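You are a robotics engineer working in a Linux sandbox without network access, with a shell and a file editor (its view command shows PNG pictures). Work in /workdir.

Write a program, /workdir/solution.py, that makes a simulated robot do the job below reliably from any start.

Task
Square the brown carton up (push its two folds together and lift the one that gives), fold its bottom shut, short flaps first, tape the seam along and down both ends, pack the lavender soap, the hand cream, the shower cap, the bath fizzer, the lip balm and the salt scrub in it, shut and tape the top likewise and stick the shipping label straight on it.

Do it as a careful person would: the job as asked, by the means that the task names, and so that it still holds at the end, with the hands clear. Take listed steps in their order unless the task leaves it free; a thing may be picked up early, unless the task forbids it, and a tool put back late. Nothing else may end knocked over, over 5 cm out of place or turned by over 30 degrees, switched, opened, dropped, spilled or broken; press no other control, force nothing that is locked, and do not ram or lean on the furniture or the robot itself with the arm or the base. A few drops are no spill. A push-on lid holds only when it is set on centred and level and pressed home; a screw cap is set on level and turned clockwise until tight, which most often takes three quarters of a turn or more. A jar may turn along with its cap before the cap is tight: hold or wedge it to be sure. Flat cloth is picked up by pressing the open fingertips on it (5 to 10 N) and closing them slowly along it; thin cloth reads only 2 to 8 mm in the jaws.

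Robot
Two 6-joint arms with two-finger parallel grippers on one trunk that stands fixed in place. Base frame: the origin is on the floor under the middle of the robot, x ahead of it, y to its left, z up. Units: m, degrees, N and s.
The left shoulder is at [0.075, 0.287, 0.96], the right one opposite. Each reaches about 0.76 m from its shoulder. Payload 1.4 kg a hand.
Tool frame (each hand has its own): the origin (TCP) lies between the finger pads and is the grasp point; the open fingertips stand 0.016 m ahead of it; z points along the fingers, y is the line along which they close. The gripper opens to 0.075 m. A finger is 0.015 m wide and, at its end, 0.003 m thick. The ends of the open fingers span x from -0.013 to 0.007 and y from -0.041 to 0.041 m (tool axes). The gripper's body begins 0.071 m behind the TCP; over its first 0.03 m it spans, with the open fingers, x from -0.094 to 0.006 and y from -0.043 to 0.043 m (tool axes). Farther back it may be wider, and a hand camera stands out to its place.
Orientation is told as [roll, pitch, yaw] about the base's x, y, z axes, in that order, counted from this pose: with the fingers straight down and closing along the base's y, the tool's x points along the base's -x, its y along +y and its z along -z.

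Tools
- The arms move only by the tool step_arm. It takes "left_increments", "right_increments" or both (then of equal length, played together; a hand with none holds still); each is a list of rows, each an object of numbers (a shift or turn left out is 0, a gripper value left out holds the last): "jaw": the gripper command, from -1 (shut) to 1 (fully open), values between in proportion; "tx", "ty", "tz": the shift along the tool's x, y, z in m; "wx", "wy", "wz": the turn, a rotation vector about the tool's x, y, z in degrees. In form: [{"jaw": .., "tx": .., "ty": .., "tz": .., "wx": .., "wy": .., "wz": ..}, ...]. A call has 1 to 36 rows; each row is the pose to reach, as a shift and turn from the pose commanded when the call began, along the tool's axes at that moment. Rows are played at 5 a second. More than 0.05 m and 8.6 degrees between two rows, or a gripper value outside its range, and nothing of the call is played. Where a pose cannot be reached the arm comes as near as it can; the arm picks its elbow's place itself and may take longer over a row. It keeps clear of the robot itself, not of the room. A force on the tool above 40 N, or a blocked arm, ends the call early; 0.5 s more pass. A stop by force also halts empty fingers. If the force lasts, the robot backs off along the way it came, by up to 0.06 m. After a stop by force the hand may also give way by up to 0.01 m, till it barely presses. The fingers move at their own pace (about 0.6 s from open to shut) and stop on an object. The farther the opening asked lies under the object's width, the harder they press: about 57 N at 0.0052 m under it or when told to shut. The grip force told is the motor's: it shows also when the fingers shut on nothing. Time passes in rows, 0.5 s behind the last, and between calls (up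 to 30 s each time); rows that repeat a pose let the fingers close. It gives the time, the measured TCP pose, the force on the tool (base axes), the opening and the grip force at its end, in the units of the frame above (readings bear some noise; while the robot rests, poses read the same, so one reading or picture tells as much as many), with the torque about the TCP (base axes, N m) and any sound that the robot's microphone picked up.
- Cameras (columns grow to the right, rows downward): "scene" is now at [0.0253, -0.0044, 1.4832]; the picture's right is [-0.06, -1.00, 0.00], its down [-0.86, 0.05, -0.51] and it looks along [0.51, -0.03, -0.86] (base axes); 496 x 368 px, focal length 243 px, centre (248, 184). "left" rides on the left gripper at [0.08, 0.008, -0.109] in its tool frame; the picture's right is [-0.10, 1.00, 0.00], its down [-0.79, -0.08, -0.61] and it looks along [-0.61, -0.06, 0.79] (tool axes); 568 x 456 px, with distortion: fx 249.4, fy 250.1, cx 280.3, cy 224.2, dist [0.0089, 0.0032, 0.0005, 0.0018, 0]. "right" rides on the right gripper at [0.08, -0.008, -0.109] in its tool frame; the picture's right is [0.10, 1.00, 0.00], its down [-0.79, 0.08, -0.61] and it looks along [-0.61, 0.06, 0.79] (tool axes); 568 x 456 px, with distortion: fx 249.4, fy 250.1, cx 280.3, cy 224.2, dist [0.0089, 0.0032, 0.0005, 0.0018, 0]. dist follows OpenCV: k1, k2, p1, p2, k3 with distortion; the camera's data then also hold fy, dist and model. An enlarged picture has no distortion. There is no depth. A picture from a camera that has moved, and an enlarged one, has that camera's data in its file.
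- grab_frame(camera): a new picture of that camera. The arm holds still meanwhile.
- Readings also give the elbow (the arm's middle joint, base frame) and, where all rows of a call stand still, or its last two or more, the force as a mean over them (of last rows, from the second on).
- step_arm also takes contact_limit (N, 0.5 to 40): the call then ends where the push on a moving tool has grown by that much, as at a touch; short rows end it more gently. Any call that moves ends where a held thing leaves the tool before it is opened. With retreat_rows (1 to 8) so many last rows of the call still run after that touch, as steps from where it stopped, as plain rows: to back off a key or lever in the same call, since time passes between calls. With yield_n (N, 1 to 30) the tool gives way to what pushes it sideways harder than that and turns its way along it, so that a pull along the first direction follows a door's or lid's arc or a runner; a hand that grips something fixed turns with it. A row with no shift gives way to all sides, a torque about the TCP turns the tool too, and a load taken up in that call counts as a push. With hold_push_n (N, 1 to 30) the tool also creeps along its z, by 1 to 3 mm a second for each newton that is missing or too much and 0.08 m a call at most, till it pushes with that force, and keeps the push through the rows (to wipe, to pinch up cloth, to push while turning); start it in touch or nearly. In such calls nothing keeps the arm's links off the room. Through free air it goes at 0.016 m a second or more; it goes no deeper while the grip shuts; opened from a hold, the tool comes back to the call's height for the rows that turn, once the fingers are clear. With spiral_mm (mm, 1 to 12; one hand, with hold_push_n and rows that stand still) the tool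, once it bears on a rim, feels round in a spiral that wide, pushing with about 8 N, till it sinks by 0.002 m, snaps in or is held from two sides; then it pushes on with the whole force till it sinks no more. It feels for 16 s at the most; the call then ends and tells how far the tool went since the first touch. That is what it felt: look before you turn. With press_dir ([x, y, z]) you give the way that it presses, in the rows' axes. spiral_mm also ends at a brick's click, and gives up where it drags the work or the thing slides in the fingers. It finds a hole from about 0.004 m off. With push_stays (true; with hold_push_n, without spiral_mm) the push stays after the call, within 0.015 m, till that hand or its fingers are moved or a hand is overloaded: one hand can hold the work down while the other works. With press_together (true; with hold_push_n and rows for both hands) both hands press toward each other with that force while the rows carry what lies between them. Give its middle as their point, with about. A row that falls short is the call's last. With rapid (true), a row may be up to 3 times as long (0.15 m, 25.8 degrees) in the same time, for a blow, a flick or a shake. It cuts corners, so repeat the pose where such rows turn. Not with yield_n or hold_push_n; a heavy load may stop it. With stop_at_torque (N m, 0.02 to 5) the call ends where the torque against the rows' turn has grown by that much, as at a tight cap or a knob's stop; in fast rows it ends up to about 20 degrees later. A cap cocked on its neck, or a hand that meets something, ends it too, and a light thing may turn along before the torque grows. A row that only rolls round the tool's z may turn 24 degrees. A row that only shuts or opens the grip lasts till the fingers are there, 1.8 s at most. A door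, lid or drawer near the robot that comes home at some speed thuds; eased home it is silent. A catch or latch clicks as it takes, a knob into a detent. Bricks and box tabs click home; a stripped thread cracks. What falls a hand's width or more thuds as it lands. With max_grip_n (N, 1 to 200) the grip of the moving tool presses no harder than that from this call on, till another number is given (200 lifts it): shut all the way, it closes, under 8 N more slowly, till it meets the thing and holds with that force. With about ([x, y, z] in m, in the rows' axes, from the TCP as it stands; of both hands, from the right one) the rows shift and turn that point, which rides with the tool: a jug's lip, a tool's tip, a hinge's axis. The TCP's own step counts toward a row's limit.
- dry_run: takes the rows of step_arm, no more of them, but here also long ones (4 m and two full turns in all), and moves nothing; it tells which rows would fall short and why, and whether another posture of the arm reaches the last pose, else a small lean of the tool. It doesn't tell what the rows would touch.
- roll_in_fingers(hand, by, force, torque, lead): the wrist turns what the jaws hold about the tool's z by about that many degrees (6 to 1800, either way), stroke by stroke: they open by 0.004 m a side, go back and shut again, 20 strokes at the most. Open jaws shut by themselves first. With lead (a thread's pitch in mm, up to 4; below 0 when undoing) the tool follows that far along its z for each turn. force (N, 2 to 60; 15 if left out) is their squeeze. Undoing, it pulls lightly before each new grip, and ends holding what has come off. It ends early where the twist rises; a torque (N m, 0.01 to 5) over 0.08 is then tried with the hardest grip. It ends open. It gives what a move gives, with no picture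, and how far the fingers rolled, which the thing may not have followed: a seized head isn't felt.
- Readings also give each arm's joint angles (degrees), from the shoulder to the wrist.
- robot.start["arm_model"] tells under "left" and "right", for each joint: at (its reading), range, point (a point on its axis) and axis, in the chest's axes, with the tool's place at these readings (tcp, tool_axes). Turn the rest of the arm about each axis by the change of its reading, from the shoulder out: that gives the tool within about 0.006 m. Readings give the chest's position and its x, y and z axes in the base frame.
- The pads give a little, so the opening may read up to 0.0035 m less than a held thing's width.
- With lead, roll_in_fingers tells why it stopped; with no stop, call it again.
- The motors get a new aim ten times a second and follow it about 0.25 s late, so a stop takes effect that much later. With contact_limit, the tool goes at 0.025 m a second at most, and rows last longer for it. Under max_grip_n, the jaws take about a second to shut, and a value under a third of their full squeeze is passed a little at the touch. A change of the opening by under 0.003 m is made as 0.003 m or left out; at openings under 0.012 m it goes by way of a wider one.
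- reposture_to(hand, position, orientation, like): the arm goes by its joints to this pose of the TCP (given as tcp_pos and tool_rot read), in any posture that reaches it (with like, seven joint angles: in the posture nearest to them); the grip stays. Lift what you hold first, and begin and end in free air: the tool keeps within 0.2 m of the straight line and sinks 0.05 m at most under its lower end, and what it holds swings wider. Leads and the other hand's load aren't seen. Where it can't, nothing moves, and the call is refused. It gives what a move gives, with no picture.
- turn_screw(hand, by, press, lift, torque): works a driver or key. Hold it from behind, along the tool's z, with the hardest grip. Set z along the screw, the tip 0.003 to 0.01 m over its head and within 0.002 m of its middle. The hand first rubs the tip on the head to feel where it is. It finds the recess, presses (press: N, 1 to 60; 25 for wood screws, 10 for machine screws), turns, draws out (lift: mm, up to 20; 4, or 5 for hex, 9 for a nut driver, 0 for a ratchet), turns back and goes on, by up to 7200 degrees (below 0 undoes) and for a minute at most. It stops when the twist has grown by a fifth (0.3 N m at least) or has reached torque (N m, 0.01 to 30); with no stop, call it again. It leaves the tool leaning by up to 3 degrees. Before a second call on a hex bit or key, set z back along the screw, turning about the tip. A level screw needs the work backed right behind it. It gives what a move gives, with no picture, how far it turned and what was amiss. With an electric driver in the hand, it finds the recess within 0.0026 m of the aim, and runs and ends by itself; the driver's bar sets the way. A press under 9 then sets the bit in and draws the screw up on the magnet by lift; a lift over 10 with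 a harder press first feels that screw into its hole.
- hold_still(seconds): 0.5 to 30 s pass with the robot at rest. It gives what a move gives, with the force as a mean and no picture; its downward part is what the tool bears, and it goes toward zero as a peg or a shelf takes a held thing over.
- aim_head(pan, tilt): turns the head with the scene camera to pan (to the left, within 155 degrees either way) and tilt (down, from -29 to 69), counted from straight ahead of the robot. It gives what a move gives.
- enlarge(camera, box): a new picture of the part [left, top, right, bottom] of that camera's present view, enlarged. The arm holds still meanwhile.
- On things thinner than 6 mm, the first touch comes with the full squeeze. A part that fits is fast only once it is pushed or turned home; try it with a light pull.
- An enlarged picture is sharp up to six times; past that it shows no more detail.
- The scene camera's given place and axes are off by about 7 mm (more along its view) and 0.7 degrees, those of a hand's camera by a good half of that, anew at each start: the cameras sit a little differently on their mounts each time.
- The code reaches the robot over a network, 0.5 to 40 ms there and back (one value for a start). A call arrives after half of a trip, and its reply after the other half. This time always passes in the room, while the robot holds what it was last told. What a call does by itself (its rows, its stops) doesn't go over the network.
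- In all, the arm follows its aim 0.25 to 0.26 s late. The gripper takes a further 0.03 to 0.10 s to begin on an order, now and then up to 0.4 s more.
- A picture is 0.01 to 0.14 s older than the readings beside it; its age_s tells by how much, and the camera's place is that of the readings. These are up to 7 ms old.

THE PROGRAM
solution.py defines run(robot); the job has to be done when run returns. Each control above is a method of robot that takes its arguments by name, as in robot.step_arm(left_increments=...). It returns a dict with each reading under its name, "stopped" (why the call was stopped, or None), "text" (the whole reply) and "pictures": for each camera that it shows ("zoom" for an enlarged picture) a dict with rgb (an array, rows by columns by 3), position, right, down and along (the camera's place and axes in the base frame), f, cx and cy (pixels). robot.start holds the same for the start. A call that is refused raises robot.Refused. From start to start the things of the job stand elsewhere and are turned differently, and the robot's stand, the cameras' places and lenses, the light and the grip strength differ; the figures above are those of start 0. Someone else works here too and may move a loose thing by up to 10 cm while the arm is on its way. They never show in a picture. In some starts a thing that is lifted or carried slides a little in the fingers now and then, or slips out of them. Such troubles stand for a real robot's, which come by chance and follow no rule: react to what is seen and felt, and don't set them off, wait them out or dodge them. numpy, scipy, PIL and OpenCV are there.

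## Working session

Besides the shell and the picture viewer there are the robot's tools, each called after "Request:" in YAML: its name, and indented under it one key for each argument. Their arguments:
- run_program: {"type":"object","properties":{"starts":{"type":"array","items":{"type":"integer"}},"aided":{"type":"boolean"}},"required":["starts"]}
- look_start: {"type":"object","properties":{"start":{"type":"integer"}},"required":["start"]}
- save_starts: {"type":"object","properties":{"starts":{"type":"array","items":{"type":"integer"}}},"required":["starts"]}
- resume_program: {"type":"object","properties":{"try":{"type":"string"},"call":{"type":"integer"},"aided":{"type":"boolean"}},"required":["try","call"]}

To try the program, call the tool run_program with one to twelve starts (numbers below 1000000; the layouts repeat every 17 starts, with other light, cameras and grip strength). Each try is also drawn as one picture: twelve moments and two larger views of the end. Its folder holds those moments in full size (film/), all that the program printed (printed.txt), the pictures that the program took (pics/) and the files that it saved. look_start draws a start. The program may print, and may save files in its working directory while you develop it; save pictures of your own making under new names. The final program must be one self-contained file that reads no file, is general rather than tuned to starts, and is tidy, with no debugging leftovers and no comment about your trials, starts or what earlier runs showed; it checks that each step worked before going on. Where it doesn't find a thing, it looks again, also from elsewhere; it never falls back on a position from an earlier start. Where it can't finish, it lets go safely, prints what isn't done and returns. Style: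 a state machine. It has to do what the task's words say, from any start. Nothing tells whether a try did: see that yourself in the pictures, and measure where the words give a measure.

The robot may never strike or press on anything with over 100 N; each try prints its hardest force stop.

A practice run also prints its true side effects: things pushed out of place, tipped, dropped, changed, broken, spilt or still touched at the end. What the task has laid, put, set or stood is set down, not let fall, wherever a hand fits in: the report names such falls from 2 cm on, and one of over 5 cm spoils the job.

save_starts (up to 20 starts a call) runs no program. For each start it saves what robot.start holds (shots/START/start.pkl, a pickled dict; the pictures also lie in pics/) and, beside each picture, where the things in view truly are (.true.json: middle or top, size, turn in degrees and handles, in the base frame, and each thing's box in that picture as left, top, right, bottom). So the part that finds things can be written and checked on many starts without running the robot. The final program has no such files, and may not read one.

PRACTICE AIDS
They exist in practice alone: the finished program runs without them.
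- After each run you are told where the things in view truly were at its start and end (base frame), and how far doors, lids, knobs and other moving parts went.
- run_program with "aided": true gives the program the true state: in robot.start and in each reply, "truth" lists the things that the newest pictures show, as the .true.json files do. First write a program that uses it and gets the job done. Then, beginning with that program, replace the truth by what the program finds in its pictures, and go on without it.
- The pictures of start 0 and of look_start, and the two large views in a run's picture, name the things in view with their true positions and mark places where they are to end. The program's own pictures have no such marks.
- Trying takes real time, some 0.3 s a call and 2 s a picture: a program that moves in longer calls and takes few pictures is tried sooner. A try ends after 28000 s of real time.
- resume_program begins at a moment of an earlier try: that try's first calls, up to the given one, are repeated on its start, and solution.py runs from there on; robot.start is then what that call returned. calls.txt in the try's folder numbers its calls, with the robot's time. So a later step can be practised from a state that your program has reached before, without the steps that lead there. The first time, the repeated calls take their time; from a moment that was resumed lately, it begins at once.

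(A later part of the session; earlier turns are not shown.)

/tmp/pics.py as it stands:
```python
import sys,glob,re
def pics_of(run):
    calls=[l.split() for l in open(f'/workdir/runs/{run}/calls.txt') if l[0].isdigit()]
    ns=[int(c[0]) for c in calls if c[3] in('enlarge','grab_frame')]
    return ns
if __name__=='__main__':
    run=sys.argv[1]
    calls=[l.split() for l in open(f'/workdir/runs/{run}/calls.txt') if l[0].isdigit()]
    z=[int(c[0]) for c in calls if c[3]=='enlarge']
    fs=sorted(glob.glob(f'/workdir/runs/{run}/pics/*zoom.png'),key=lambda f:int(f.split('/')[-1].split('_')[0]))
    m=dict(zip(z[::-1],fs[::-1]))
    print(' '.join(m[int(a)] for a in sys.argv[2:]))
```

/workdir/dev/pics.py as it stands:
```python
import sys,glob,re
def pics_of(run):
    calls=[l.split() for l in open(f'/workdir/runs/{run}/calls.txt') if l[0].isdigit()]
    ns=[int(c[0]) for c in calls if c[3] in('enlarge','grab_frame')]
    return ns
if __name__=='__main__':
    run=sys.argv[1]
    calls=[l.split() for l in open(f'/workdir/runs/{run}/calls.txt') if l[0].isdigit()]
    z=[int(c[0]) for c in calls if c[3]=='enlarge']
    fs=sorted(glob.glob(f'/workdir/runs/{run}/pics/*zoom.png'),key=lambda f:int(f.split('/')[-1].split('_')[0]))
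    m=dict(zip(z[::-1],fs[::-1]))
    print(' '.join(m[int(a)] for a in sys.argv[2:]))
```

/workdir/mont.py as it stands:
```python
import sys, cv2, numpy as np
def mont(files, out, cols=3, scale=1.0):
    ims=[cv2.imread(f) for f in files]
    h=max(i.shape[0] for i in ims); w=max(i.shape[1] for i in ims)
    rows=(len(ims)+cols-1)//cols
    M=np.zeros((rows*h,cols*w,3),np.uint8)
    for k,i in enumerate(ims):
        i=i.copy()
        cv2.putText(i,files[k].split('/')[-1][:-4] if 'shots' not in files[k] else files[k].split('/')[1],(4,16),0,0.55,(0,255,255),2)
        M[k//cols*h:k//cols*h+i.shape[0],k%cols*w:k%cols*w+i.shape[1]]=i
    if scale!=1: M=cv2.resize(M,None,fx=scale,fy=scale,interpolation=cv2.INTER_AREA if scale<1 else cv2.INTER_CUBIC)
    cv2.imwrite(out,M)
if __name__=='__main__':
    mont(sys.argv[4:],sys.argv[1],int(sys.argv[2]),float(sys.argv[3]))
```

```bash
cd /workdir; for s in 3 4 7 12; do echo "#### $s"; grep -n "^==\|TROUBLE" runs/079_start$s/log.txt | awk '{printf "%s | ", $0} END {print ""}' | sed -e 's/ cpu [0-9]*//g' -e 's/== //g' -e 's/call //g' | cut -c1-1700; done
```

```text
#### 3
1:calibrate 2 t 1 | 5:survey 45 t 63 | 29:lay_out 68 t 63 | 37:lay_out 81 t 108 | 45:lay_out 94 t 120 | 47:square 94 t 120 | 63:TROUBLE square the carton has not opened | 77:square 136 t 155 | 101:overbend 172 t 200 | 110:stand 194 t 227 | 120:ready_gun 214 t 254 | 125:near_flap 227 t 272 | 140:TROUBLE near_flap the flap is caught | 155:near_flap 268 t 322 | 174:far_flap 300 t 373 | 194:right_flap 335 t 417 | 206:left_flap 362 t 463 | 215:tape 381 t 490 | 286:tip_over 464 t 610 | 317:set_upright 504 t 680 | 327:pack 523 t 704 | 341:pack 549 t 736 | 355:pack 578 t 769 | 369:pack 604 t 801 | 383:pack 630 t 834 | 389:TROUBLE pack the lip balm is not between the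 fingers | 400:pack 647 t 852 | 414:pack 673 t 888 | 429:near_flap 703 t 927 | 449:far_flap 740 t 971 | 468:right_flap 769 t 1010 | 480:left_flap 799 t 1057 | 489:tape 818 t 1082 | 562:peel 909 t 1210 | 566:TROUBLE peel stopped in row 3 (left hand): the force on the tool passed its limit at 49 N (the readings are from after the stop); the commanded pose is now the measured one | 576:peel 927 t 1230 | 580:TROUBLE peel the label feeder is not seen where it should be | 590:peel 940 t 1248 | 594:TROUBLE peel the label feeder is not seen where it should be | 
#### 4
1:calibrate 2 t 1 | 5:survey 45 t 62 | 29:lay_out 68 t 62 | 37:lay_out 81 t 104 | 45:lay_out 94 t 117 | 47:square 94 t 117 | 71:overbend 131 t 152 | 80:stand 153 t 180 | 90:ready_gun 171 t 205 | 95:near_flap 185 t 224 | 115:far_flap 220 t 272 | 134:right_flap 252 t 311 | 146:left_flap 282 t 357 | 155:tape 302 t 385 | 217:TROUBLE tape the tape does not hold the seam shut | 231:tape 410 t 517 | 307:tip_over 505 t 652 | 338:set_upright 545 t 718 | 348:pack 563 t 743 | 362:pack 590 t 778 | 376:pack 619 t 812 | 390:pack 644 t 843 | 404:pack 669 t 878 | 418:pack 698 t 914 | 433:near_flap 729 t 951 | 453:far_flap 765 t 993 | 472:right_flap 797 t 1030 | 484:left_flap 827 t 1075 | 493:tape 846 t 1100 | 566:peel 932 t 1223 | 571:TROUBLE peel stopped in row 2 (left hand): the force on the tool passed its limit at 51 N (the readings are from after the stop); the commanded pose is now the measured one | 581:peel 951 t 1244 | 588:label 963 t 1264 | 594:rub 979 t 1279 | 607:tidy 1011 t 1323 | 
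#### 7
1:calibrate 2 t 1 | 5:survey 45 t 60 | 29:lay_out 68 t 60 | 38:lay_out 82 t 104 | 48:lay_out 97 t 122 | 50:square 97 t 122 | 74:overbend 134 t 160 | 83:stand 156 t 186 | 93:ready_gun 174 t 210 | 98:near_flap 187 t 228 | 118:far_flap 225 t 279 | 137:right_flap 257 t 318 | 149:left_flap 287 t 364 | 158:tape 310 t 394 | 233:tip_over 416 t 531 | 263:set_upright 455 t 596 | 273:pack 474 t 620 | 279:TROUBLE pack the lavender soap is not between the fingers | 294:pack 498 t 643 | 308:pack 523 t 681 | 322:pack 548 t 712 | 336:pack 573 t 744 | 350:pack 600 t 776 | 364:pack 628 t 808 | 379:near_flap 656 t 845 | 399:far_flap 691 t 886 | 418:right_flap 722 t 923 | 430:left_flap 750 t 967 | 439:tape 769 t 992 | 517:peel 880 t 1152 | 524:label 891 t 1165 | 531:rub 906 t 1178 | 545:tidy 940 t 1223 | 
#### 12
1:calibrate 2 t 1 | 5:survey 45 t 62 | 29:lay_out 68 t 62 | 37:lay_out 81 t 107 | 46:lay_out 95 t 122 | 54:lay_out 108 t 138 | 56:square 108 t 138 | 81:overbend 146 t 175 | 91:stand 169 t 204 | 101:ready_gun 189 t 229 | 106:near_flap 206 t 252 | 126:far_flap 241 t 300 | 146:right_flap 279 t 346 | 158:left_flap 309 t 394 | 167:tape 330 t 423 | 240:tip_over 420 t 545 | 255:TROUBLE tip_over the carton is not seen where it should be | 271:tip_over 455 t 599 | 292:set_upright 480 t 646 | 302:pack 499 t 673 | 316:pack 525 t 705 | 330:pack 555 t 744 | 335:TROUBLE pack stopped in row 3 (right hand): the force on the tool passed its limit at 44 N (the readings are from after the stop); the commanded pose is now the measured one | 348:pack 573 t 760 | 362:pack 600 t 802 | 380:pack 625 t 832 | 394:pack 652 t 867 | 409:near_flap 684 t 908 | 429:far_flap 719 t 951 | 439:TROUBLE far_flap the flap is caught | 447:far_flap 744 t 987 | 458:TROUBLE far_flap the flap is caught | 466:far_flap 771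 t 1031 | 477:TROUBLE far_flap the flap is caught | 
```

View /workdir/runs/079_start3/film.png

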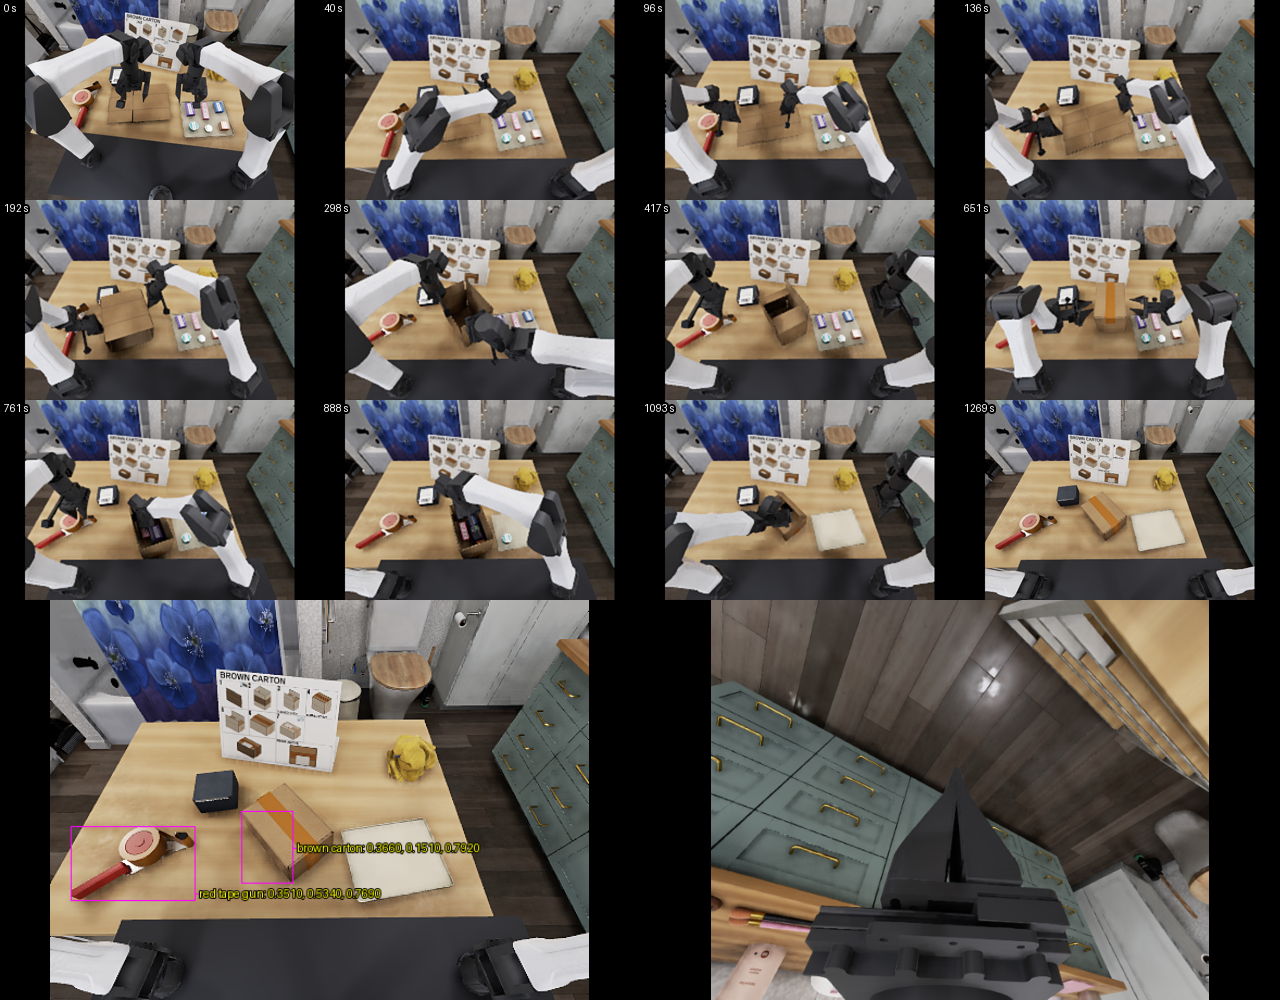

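```bash
cd /workdir; sed -n 562,582p runs/079_start3/log.txt | cut -c1-220; echo; sed -n 566,606p runs/079_start4/log.txt | cut -c1-220; echo; sed -n 517,531p runs/079_start7/log.txt | cut -c1-220; grep -n "^91[0-9]\|^ *91[0-9]" runs/079_start3/calls.txt | cut -c1-200
```

```text
== peel call 909 t 1210 cpu 178
   choose peel_label left 0 room 21 clear -1 apart 60
      [911] see label feeder: 540 332 8 r0.79 n165 | true 543 332 8
   call 916 | stopped in row 3 (left hand): the force on the tool passed its limit at 49 N (the readings are from after the stop); the commanded pose is now the measured one
TROUBLE peel stopped in row 3 (left hand): the force on the tool passed its limit at 49 N (the readings are from after the stop); the commanded pose is now the measured one
[916]  l [506 327 827] e[0 0 0] 0d F[-1  1 -2] w0 | r [ 297 -329  984] e[-3  1  0] 0d F[1 0 0] w0
   choose back_off left 2 room 32 clear 20 apart 60
      [921] see label feeder: 541 332 8 r0.48 n205 | true 100 618 150
      [922] see label feeder: 541 332 8 r0.46 n410 | true 100 618 150
      [923] see carton: 418 95 39 90 90 90 90 90 r0.53 n271 | true 415 92 40 90 nan nan nan nan
      [924] see carton: 419 95 40 90 90 90 90 90 r0.53 n542 | true 415 92 40 90 nan nan nan nan
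      [925] see tray: 349 -218 9 r0.80 n165 
      [926] see leaflet: 725 163 -11 r0.88 n215 
      [927] see tape gun: 381 512 -51 r0.83 n276 | true 381 512 -51
== peel call 927 t 1230 cpu 183
   choose peel_label left 0 room 22 clear 0 apart 60
      [929] see label feeder: 552 334 8 r0.40 n173 | true 460 351 34
      [930] see label feeder: 541 333 8 r0.37 n302 | true 461 351 34
TROUBLE peel the label feeder is not seen where it should be
[930]  l [449 320 815] e[-2  1  1] 0d F[ 1  0 -1] w26 | r [  98 -621  981] e[-2 -1 -3] 0d F[ 1 -2  0] w0
   choose back_off left 17 room 22 clear 31 apart 60

== peel call 932 t 1223 cpu 158
   choose peel_label left 2 room 44 clear -10 apart 60
      [934] see label feeder: 541 186 10 r0.66 n167 | true 536 187 9
      [935] see label feeder: 538 189 10 r0.43 n290 | true 536 187 9
   call 941 | stopped in row 2 (left hand): the force on the tool passed its limit at 51 N (the readings are from after the stop); the commanded pose is now the measured one
TROUBLE peel stopped in row 2 (left hand): the force on the tool passed its limit at 51 N (the readings are from after the stop); the commanded pose is now the measured one
[941]  l [500 156 821] e[0 0 0] 0d F[ 3 -2 -8] w26 | r [ 299 -329  982] e[-1  1 -2] 1d F[0 0 0] w0
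   choose back_off left 17 room 55 clear 8 apart 60
   call 944 | left hand out of reach, approached as far as the arm can: row 21 (row 21: joint 4 at its end (1 is at the shoulder); short by 0.01 m and 3.0 degrees)
      [946] see label feeder: 536 189 9 r0.92 n201 | true 536 187 10
      [947] see carton: 427 3 31 90 90 90 90 90 r0.34 n272 | true 441 -18 30 90 nan nan nan nan
      [948] see carton: 444 -15 30 90 90 90 90 90 r0.51 n546 | true 441 -18 30 90 nan nan nan nan
      [949] see tray: 350 -331 90 r0.71 n165 
      [950] see leaflet: 720 14 -4 r0.84 n240 
      [951] see tape gun: 439 399 -58 r0.83 n275 
== peel call 951 t 1244 cpu 163
   choose peel_label left 0 room 40 clear -0 apart 60
      [953] see label feeder: 537 189 10 r0.82 n157 | true 536 187 10
[958] label l [-38   3  90] e[ 3  3 16] 4d F[ 13   2 -12] w0
      [959] snap 441 -18 30 90 90 90 nan 90
      [961] snap 441 -18 30 90 90 90 90 90
   label 561 172 9 78 near 537 189 10 [ 0.56 87.  ] 0.62 [ 0.436  0.017 29.   ]
== label call 963 t 1264 cpu 164
      [965] see carton: 444 -16 30 90 90 90 90 90 r0.65 n129 | true 441 -18 30 90 90 90 90 90
      [971] snap 441 -18 30 90 90 90 90 90
[975] laid l [-41   2  15] e[2 2 6] 2d F[ 0 -3 -4] w0
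      [976] snap 441 -18 30 90 90 90 90 90
      [979] snap 440 -18 30 90 nan 90 90 90
== rub call 979 t 1279 cpu 165
      [982] see carton: 443 -16 30 90 90 90 90 90 r0.54 n273 | true 440 -18 30 90 nan 90 90 90
      [983] see carton: 444 -16 30 90 90 90 90 90 r0.53 n546 | true 440 -18 30 90 nan 90 90 90
   label 424 15 29 108 near 426 13 30 [ 0.98 94.  ] 3.22 [ 0.425  0.013 29.   ]
   choose rub_label left 2 room 26 clear 60 apart 60
   choose rub_label left 2 room 26 clear 60 apart 60
   choose holding_pose right 458 room 22 clear 24 apart 37
      [986] see carton: 443 -16 30 90 90 90 90 90 r0.56 n270 | true 440 -18 30 90 90 90 90 90
[996] rubbed l [-46   1   7] e[4 1 7] 1d F[-3  3 -5] w16 | r [  9 -93   1] e[-4  2 -3] 1d F[  1   0 -26] w0
[1004] rubbed l [-47   3   7] e[3 3 7] 1d F[-3  2 -6] w50 | r [  9 -93   1] e[-4  2 -3] 1d F[  2   1 -24] w0
      [1009] see carton: 443 -16 30 90 90 90 90 90 r0.54 n273 | true 440 -18 30 90 nan 90 90 90
      [1010] see carton: 444 -16 30 90 90 90 90 90 r0.55 n546 | true 440 -18 30 90 nan 90 90 90
   label 424 15 29 108 near 427 13 30 [ 0.98 94.  ] 3.16 [ 0.425  0.013 29.   ]

== peel call 880 t 1152 cpu 163
   choose peel_label left 0 room 31 clear 29 apart 60
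      [882] see label feeder: 646 268 -3 r0.72 n164 | true 651 266 -3
[886] label l [-33   1  89] e[ 8  1 15] 3d F[ 6  1 -6] w0
      [887] snap 422 7 35 90 90 90 nan nan
      [889] snap 422 7 35 90 90 90 nan 90
   label 669 281 -3 78 near 646 268 -3 [ 0.62 94.  ] 0.6 [ 0.418  0.039 35.   ]
== label call 891 t 1165 cpu 164
      [893] see carton: 423 6 31 90 90 90 90 90 r0.58 n117 | true 422 7 35 90 90 90 90 90
      [898] snap 422 6 35 90 90 90 90 90
[902] laid l [-39   2  16] e[4 2 7] 2d F[ 1  3 -5] w0
      [903] snap 421 7 35 90 90 90 90 90
   call 905 | left hand out of reach, approached as far as the arm can: row 10 (row 10: joint 4 at its end (1 is at the shoulder); short by 0.006 m and 0.0 degrees)
      [906] snap 420 7 35 90 nan 90 90 90
== rub call 906 t 1178 cpu 165
910:910 1214.3 s step_arm
911:911 1214.3 s grab_frame
912:912 1215.5 s step_arm
913:913 1216.2 s step_arm
914:914 1217.4 s step_arm
915:915 1218.5 s step_arm
916:916 1219.5 s step_arm
917:917 1221.2 s step_arm
918:918 1224.0 s step_arm
919:919 1228.9 s step_arm
```

```bash
cd /workdir; sed -n 302,460p runs/079_start12/log.txt | grep -v "snap [0-9]\|choose way_in\|squeeze" | cut -c1-170
```

```text
== pack call 499 t 673 cpu 110
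   choose pick right 50 room 47 clear 10 apart 60
lavender soap (0.0, 0, 10)
      [501] see lavender soap: 330 -315 -20 0 0 0 r0.95 n92 | true 330 -315 -20
[504] grip r [23 -1 -9] e[ 0 -1 -2] 0d F[0 1 0] w48
      [506] see carton: 376 24 10 90 -4 6 1 -3 r0.65 n469 | true 373 24 10 90 nan 6 0 -3
   way (10, 0.02) [10. 11. 11. 12. 17.]
      [508] see carton: 376 24 10 90 -1 6 2 -3 r0.63 n336 | true 373 24 10 90 -4 6 0 -3
[514] over r [ 20 -29  61] e[1 0 0] 0d F[2 1 1] w48
[521] down r [ 22 -29  25] e[3 0 5] 1d F[-1 -1  0] w48
   above slot 6
== pack call 525 t 705 cpu 114
   choose pick right 58 room 50 clear 11 apart 60
hand cream (0.0, 0, 18)
      [527] see hand cream: 378 -243 -26 0 0 0 r0.94 n96 | true 378 -243 -26
[531] grip r [10  1 -8] e[ 0  1 -1] 0d F[0 0 0] w31
      [533] see carton: 378 24 10 90 -3 6 -1 -3 r0.59 n473 | true 373 24 10 90 nan 6 nan -3
   way (10, 0.02) [27. 27. 26. 27. 27.]
      [535] see carton: 376 24 10 90 -2 6 2 -3 r0.66 n367 | true 373 24 10 90 -4 6 0 -3
[544] over r [35 34 60] e[ 0 -1 -1] 0d F[-2 -1 -1] w31
[551] down r [35 35 20] e[0 0 0] 0d F[ 1  0 -1] w31
   above slot 1
== pack call 555 t 744 cpu 119
   choose pick right 69 room 48 clear 9 apart 60
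shower cap (0.0, 0, 30)
      [557] see shower cap: 393 -160 -20 0 0 0 r0.95 n79 | true 390 -165 -20
   call 559 | stopped in row 3 (right hand): the force on the tool passed its limit at 44 N (the readings are from after the stop); the commanded pose is now the measured
TROUBLE pack stopped in row 3 (right hand): the force on the tool passed its limit at 44 N (the readings are from after the stop); the commanded pose is now the measured 
[559]  l [300 329 982] e[ 0 -1 -2] 1d F[0 0 0] w35 | r [ 392 -162  773] e[0 0 0] 0d F[ 0 -2 -5] w67
   choose back_off right 5 room 49 clear 20 apart 60
      [564] see label feeder: 638 333 -9 r0.87 n184 | true 640 334 -9
      [565] see carton: 378 24 10 90 -3 6 -1 -3 r0.61 n475 | true 373 24 10 90 nan nan nan nan
      [566] see tray: 415 -260 -23 r0.86 n160 
      [567] see leaflet: 796 84 -3 r0.79 n240 
      [568] see salt scrub: 436 -358 0 0 0 0 r0.79 n67 | true 435 -357 -23
      [569] see shower cap: 381 -157 -23 0 0 0 r0.16 n101 | true 381 -211 -23
      [570] see shower cap: 382 -212 -23 0 0 0 r0.86 n196 | true 381 -211 -23
      [571] see bath fizzer: 505 -206 -26 0 0 0 r0.93 n92 | true 505 -206 -26
      [572] see lip balm: 480 -287 0 0 0 0 r0.78 n58 | true 479 -287 -23
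      [573] see tape gun: 506 513 -55 r0.82 n275 
== pack call 573 t 760 cpu 126
   choose pick right 69 room 39 clear 9 apart 60
shower cap (0.0, 0, 30)
      [575] see shower cap: 382 -212 -23 0 0 0 r0.95 n79 | true 381 -211 -23
[578] grip r [-8 -1 -5] e[ 0 -1  0] 0d F[0 0 0] w44
      [580] see carton: 378 24 10 90 -3 6 -1 -3 r0.60 n474 | true 373 24 10 90 nan nan 0 -3
   way (0, 0) [19. 25. 31. 35. 40.]
      [582] see carton: 376 24 10 90 93 6 0 -3 r0.61 n406 | true 373 24 10 90 -4 6 0 -3
[589] over r [ 65 -29  64] e[0 0 0] 0d F[ 2  1 -1] w43
[596] down r [ 65 -29  24] e[1 0 1] 0d F[1 2 0] w43
   above slot 2
== pack call 600 t 802 cpu 130
   choose pick right 133 room 14 clear 18 apart 60
bath fizzer (90.0, 0, 3)
      [602] see bath fizzer: 504 -204 -26 0 0 0 r0.89 n72 | true 505 -206 -26
[605] grip r [-1  1 -7] e[-1  1 -3] 0d F[ 0 -1  1] w41
      [607] see carton: 377 24 10 90 -4 6 -0 -3 r0.59 n471 | true 373 24 10 90 -4 nan nan -3
   way (25, 0) [14. 14. 12. 15. 25.]
      [609] see carton: 374 24 10 90 95 7 2 -4 r0.64 n246 | true 373 24 10 90 -4 6 0 -3
[615] over r [-75 -31  69] e[0 0 0] 1d F[-3 -2  0] w40
   call 620 | the right forearm leant on something, up to 5 N
   call 621 | the right forearm leant on something, up to 7 N
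[621] down r [-71 -27  41] e[4 3 7] 1d F[ 0  1 -5] w40
   above slot 13
   call 623 | the right forearm leant on something, up to 7 N
   call 624 | the right forearm leant on something, up to 6 N
== pack call 625 t 832 cpu 134
   choose pick right 1994 room 32 clear 6 apart 60
lip balm (270.0, 0, 5)
      [627] see lip balm: 479 -285 0 0 0 0 r0.74 n56 | true 479 -287 -23
[630] grip r [-2  0 -9] e[-2  1 -1] 0d F[ 0  1 -5] w39
      [632] see carton: 377 24 10 90 -3 4 0 -3 r0.59 n489 | true 373 24 10 90 -4 nan nan -3
   way (10, 0.04) [ 8. 10.  8.  7. 12.]
      [634] see carton: 375 24 10 90 -3 5 -0 -4 r0.59 n326 | true 373 24 10 90 -4 4 0 -3
[642] over r [  8 -27  69] e[-1  0  0] 0d F[-1 -1 -2] w39
[648] down r [  8 -28  42] e[-1  0  4] 0d F[-2 -1 -7] w39
   above slot 1
== pack call 652 t 867 cpu 139
   choose pick right 1752 room 32 clear 17 apart 60
salt scrub (285.0, 0, -5)
      [654] see salt scrub: 435 -357 0 0 0 0 r0.88 n63 | true 436 -357 -23
[657] grip r [ 1  1 -5] e[ 1  1 -1] 0d F[ 2  0 -2] w46
      [659] see carton: 376 24 10 90 -4 5 0 -3 r0.61 n489 | true 373 24 10 90 nan nan nan -3
   way (20, 0) [28. 28. 27. 27. 29.]
      [661] see carton: 375 24 10 90 -4 5 1 -4 r0.63 n307 | true 373 24 10 90 -4 4 0 -3
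[669] over r [-69  30  80] e[0 1 0] 0d F[2 1 0] w46
[677] down r [-76  31  41] e[-8  3 10] 2d F[-1  1 -6] w46
   above slot 15
      [684] see carton: 378 24 10 90 -3 4 -3 -3 r0.60 n495 | true 373 24 10 90 -4 4 -1 -3
== near_flap call 684 t 908 cpu 145
   trace right 1.5 49/34 52/26 54/28 56/30 58/29 60/29 61/28 59/25 57/19 57/15 59/15 61/12 52/10 55/5
   choose pinch left 21 room 17 clear 60 apart 36
   pinch (np.float64(-0.085), 0, -90)
   choose off_flap left 3 room 16 clear 60 apart 60
      [686] see carton: 377 24 10 90 -5 4 -2 -3 r0.57 n425 | true 373 24 10 90 -4 4 -1 -3
[689] pinch l [447 116 893] e[0 1 0] 1d F[-3  2 -3] w3
      [695] see carton: 414 68 37 90 -3 1 -2 -2 r0.63 n410 (199) (43) | true 410 68 36 90 -4 1 nan -3
   trace right 0.8 50/31 53/24 55/26 57/29 59/32 61/31 60/31 57/31 56/23 56/22 57/19 48/16 31/14 33/11
   check  right room [50. 53. 55. 57. 59. 61. 60. 57.] apart [60 60 60 60 54 46 40 35]
[701] 13 l [ 86  77 153] e[ 1 -1  0] 0d F[-5  4 -7] w2 | r [-103   39  153] e[-1  1 -2] 1d F[8 0 0] w0
[705] 45 l [ 86  78 153] e[1 0 0] 0d F[ 1 -3  0] w2 | r [-77  39 140] e[-4  1 -2] 1d F[ 3  0 -4] w0
[706] 60 l [ 86  78 153] e[1 0 0] 0d F[-2 -1 -2] w2 | r [-70  39 129] e[-6  1 -1] 1d F[ 7 -1 -4] w0
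[707] 75 l [ 86  78 153] e[1 0 0] 0d F[-1 -2 -2] w2 | r [-59  35 119] e[-3  5  2] 2d F[ 5 -2 -4] w0
[709] 105 l [ 85  78 153] e[0 0 0] 0d F[-3  0 -2] w2 | r [-47  -1  91] e[ 9 -5  2] 2d F[ 2  0 -3] w0
[711] 131 l [ 85  78 153] e[0 0 0] 0d F[ 2 -1  0] w2 | r [-65  -2  65] e[ 1 -2 -2] 1d F[-4  0 -3] w0
   choose off_flap left 4 room 17 clear 60 apart 60
      [719] see carton: 416 71 37 90 -3 4 72 -3 r0.68 n400 (211) (211) | true 412 70 37 90 -4 4 70 nan
== far_flap call 719 t 951 cpu 153
   trace left 0.8 24/24 26/16 27/17 29/20 31/23 33/26 35/29 38/29 41/18 46/17 37/13 39/12 41/12 41/12
   choose pinch right 116 room 43 clear 60 apart 51
   pinch (np.float64(-0.05500000000000001), 30, 90)
   choose off_flap right 6 room 36 clear 60 apart 60
      [721] see carton: 416 71 37 90 -3 4 72 -3 r0.66 n376 | true 412 70 37 90 -4 4 70 -3
[724] pinch r [418 -24 892] e[-1  0  0] 0d F[3 3 0] w2
   trace left 0.6 29/20 30/12 32/13 33/17 34/20 36/23 38/27 40/31 43/16 48/20 36/25 41/16 43/12 43/12
   check  left room [29. 30. 32. 33. 34. 36. 38. 40.] apart [58 52 48 46 44 43 42 43]
[733] 13 l [116 -35 155] e[14  3  1] 4d F[-15   3   2] w0 | r [-63 -77 152] e[-8  0  0] 2d F[ 7 -1 -8] w3
TROUBLE far_flap the flap is caught
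[735]  l [551 121 891] e[ 3 -2  2] 1d F[ 4 -1  1] w0 | r [410 -31 892] e[0 0 0] 0d F[ 6  4 -7] w3
   choose back_off right 12 room 32 clear 7 apart 60
      [740] see label feeder: 638 333 -9 r0.88 n184 | true 640 334 -9
      [741] see carton: 410 64 39 90 -1 3 72 -1 r0.68 n401 (212) (212) | true 405 63 38 90 nan nan nan nan
      [742] see tray: 416 -259 -23 r0.84 n165 
      [743] see leaflet: 796 85 -3 r0.77 n240 
      [744] see tape gun: 505 513 -55 r0.82 n275 
== far_flap call 744 t 987 cpu 160
   trace left 0.8 25/25 26/16 28/17 29/20 31/23 33/26 35/29 38/29 41/18 46/17 38/13 40/12 42/12 42/12
   choose pinch right 116 room 43 clear 60 apart 51
   pinch (np.float64(-0.05500000000000001), 30, 90)
   choose off_flap right 6 room 38 clear 60 apart 60
      [746] see carton: 410 64 38 90 -1 3 75 -1 r0.67 n381 | true 405 63 38 90 -2 4 70 -2
[749] pinch r [413 -31 893] e[-2  0  1] 0d F[ 0  0 -6] w2
   trace left 0.6 31/20 32/12 33/13 34/17 36/20 37/23 39/27 42/31 45/17 49/20 37/25 42/16 44/12 44/12
   check  left room [31. 32. 33. 34. 36. 37. 39. 42.] apart [60 55 51 48 47 46 44 46]
[758] 13 l [114 -34 155] e[12  4  0] 3d F[-10  -6   4] w0 | r [-65 -76 154] e[-9  0  0] 2d F[ 6  0 -8] w3
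TROUBLE far_flap the flap is caught
[762]  l [541 118 891] e[1 0 3] 1d F[3 0 0] w0 | r [410 -35 893] e[7 6 0] 2d F[ 3  3 -6] w2
   choose back_off right 17 room 35 clear 7 apart 60
```

```bash
cd /workdir; a=$(python3 dev/pics.py 079_start7 887 889 898 903); b=$(python3 dev/pics.py 079_start4 959 961); echo $a $b; python3 mont.py pics/m.png 3 0.85 $a $b; sed -n 1,400p runs/079_start4/calls.txt | tail -0; grep -c . runs/079_start4/calls.txt; ls runs/079_start4 runs/079_start4/film | head -40
```

```text
/workdir/runs/079_start7/pics/945_zoom.png /workdir/runs/079_start7/pics/947_zoom.png /workdir/runs/079_start7/pics/956_zoom.png /workdir/runs/079_start7/pics/961_zoom.png /workdir/runs/079_start4/pics/1019_zoom.png /workdir/runs/079_start4/pics/1022_zoom.png
1029
runs/079_start4:
cal.pkl
calls.txt
film
film.png
fits.pkl
log.txt
pics
printed.txt
slips.pkl
solution.py
states.pkl

runs/079_start4/film:
00_0s.png
01_53s.png
02_90s.png
03_142s.png
04_219s.png
05_308s.png
06_483s.png
07_636s.png
08_787s.png
09_970s.png
10_1137s.png
11_1350s.png
```

View /workdir/pics/m.png

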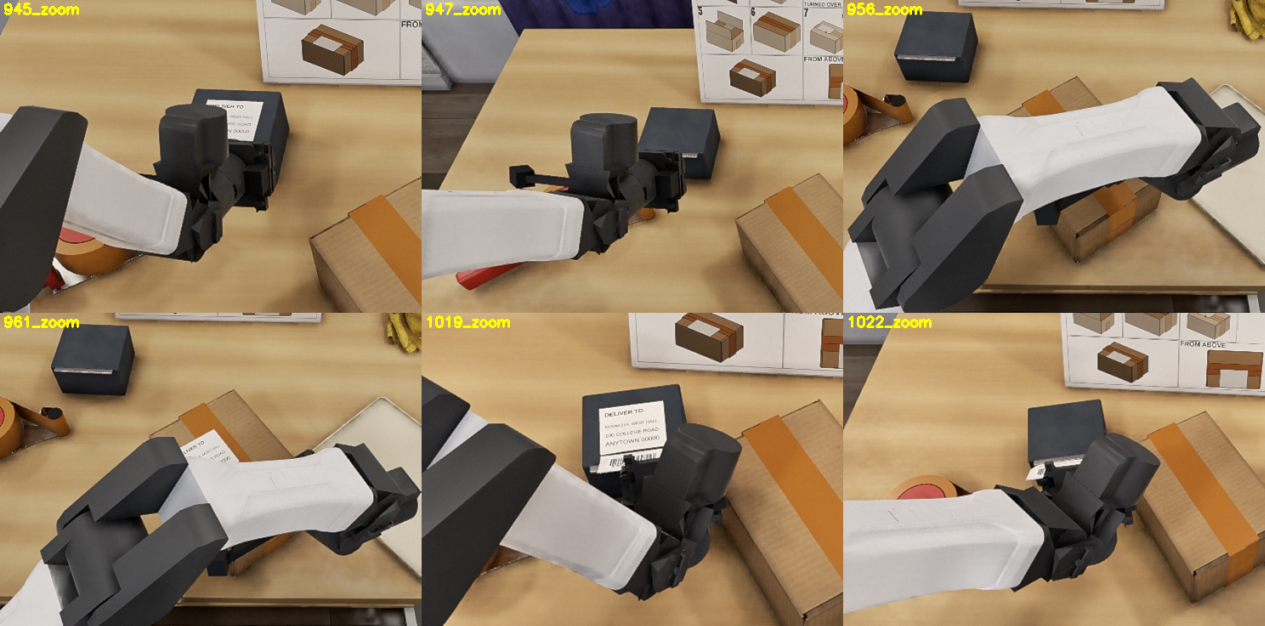

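```bash
cd /workdir/src; wc -l *.py; cat mk.sh; cat x3.py; cat n_label.py
```

```text
   211 a_geo.py
   183 b_plan.py
   208 c_arms.py
    26 d_carton.py
   100 dev_rig.py
   243 e_eyes.py
   134 f_fit.py
    73 fake.py
    50 g_shapes.py
   321 h_bench.py
   200 i_square.py
   201 j_flaps.py
   134 k_gun.py
   175 k_tape.py
    76 l_flip.py
    59 lib.py
   108 m_pack.py
    81 n_label.py
   205 o_job.py
     4 x1.py
    15 x2.py
     3 x3.py
    38 x4.py
    14 x5.py
  2862 total
#!/bin/bash
cd /workdir/src; cat [a-z]_*.py dev_rig.py "$@" > /workdir/solution.py; python3 -c "import ast;ast.parse(open('/workdir/solution.py').read())"
def trial(g, job):
    g.strict = False; job.TRIES = 3
    job.run()
# --------------------------------------------------------------- labelling

LABEL = V(0.057, 0.038)    # half its length and width; its frame has x from the free end to the end on the feeder
BITE = 0.016               # how much of it the fingers hold
ON_CARTON = pose([0, 0.034, RIM + CARD])


def find_label(g, F, reach):
    """The frame of the label where it lies level within a reach of the frame F, or None."""
    shape, view = Shape([Solid((*-LABEL, 0), (*LABEL, 0.001), step=0.004).above(0.0005)], 0.07), g.eyes.head(F[:3, 3], 0.12)
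    x = shape.search([view], np.r_[spot_of(F), F[2, 3] - TABLE], reach, [0.002], tries=6)
    L, rim = shape.frames(x[None])[0, 0], shape.solids[0].points
    inside, outside = (view.colour(at(L, rim * size)).min(1) for size in (0.88, 1.15))
    log('   label', brief(np.r_[x[:3], 1000 * x[3]]), 'near', brief(spot_of(F)), V(*shape.rate([view], x)[1:]).round(2), np.percentile(inside / outside, 35).round(2), truths({t['name']: t for t in g.fresh}).get('label feeder'))  # dev
    return L if shape.rate([view], x)[1] > 0.5 and np.percentile(inside / outside, 35) > 1.3 else None


def label_tool(x, z, pitch=36):
    """The left tool with one finger over and one under a label, its tips at x, z."""
    return tip([x, 0, z], axes([cos(pitch), 0, -sin(pitch)], y=Z))


def peel_label(g):
    """Pinches the label's free end and draws it off the feeder."""
    def path(pitch):
        F, T = g.feeder.frame @ pose(0.076 * Z), label_tool(BITE - LABEL[0], -0.002, pitch)
        return [F @ shifted(T, V(x, 0, z)) for x, z in ((-0.05, 0), (0, 0), (-0.005, 0.012), (-0.02, 0.03), (-0.05, 0.06), (-0.08, 0.1))]

    pitches = V(36, 30, 42)
    pitch = pitches[choose(g, 'left', [path(p) for p in pitches], width=0.026, cost=V(0, 0.1, 0.1), but=g.feeder)]
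    g.travel('left', path(pitch)[0], width=0.026)
    g.confirm(g.feeder, 'left', 0.015)
    way = path(pitch)
    g.settle('left')
    g.follow({'left': [blend(way[0], way[1], 0.6), way[1]]}, v=0.05)
    g.grip('left', 0, rows=5)
    g.show('label', ['left'], F=g.feeder.frame); g.snap(tip_of(way[1]), 4)  # dev
    g.move({'left': way[2:]}, v=0.05)
    g.snap(tip_of(way[-1]), 3)  # dev


def laying_way(g):
    free = 2 * LABEL[0] - BITE + 0.002
    return [g.carton.frame @ ON_CARTON @ label_tool(LABEL[0] - np.sqrt(free ** 2 - z * z), z) for z in (0.068, 0.05, 0.03, 0.015, 0.009)]


def lay_label(g):
    """Sets the label's far end on the carton beside the seam, lays the rest down from there, and draws the fingers off."""
    P, way = g.carton.frame @ ON_CARTON, laying_way(g)
    g.travel('left', shifted(way[0], 0.04 * Z))
    g.still_there(g.carton)
    g.follow({'left': [shifted(way[0], 0.02 * Z), way[0]]}, v=0.05)
    g.settle('left')
    g.snap(P[:3, 3], 3)  # dev
    g.follow({'left': way[1:]}, v=0.04)
    g.show('laid', ['left'], F=P); g.snap(P[:3, 3], 3)  # dev
    g.grip('left', 0.008)
    g.move({'left': [P @ label_tool(-0.07, 0.011), P @ label_tool(-0.095, 0.05)]}, v=0.04)
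    g.snap(P[:3, 3], 3)  # dev


def rub_label(g, L):
    """While the right hand holds the carton, two fingertips of the left one wipe the label L down, from its far end."""
    P, paths = flat(*spot_of(L), TABLE + RIM + CARD), {}
    options = [[P @ tip([x, 0, 0], spin(2, way) @ leaning(0, pitch)) for x in (0.045, 0.015, -0.015, -0.05)] for way in (0, -20, -40) for pitch in (20, 30, 40)]
    for width in (0.016, 0.05):
        paths[width] = options[choose(g, 'left', options, width=width, cost=np.repeat([0, 0.1, 0.3], 3))]
    T = holding_pose(g, other=swept('left', paths[0.016] + paths[0.05], hand_balls(0.05)), cost=1 + POSTURES[:, 2, 2])
    g.travel('right', shifted(T, 0.03 * Z), width=0)
    g.still_there(g.carton)
    hold_down(g, T)
    for width, path in paths.items():
        g.travel('left', shifted(path[0], 0.025 * Z), width=width)
        g.follow({'left': shifted(path[0], 0.006 * Z)}, v=0.05)
        g.push['left'] = -7 * Z
        g.follow({'left': path[:1] + path}, v=0.04, most=4)
        g.show('rubbed', F=P)  # dev
        lift_off(g, 'left', 0.03)
    lift_off(g, 'right')
```

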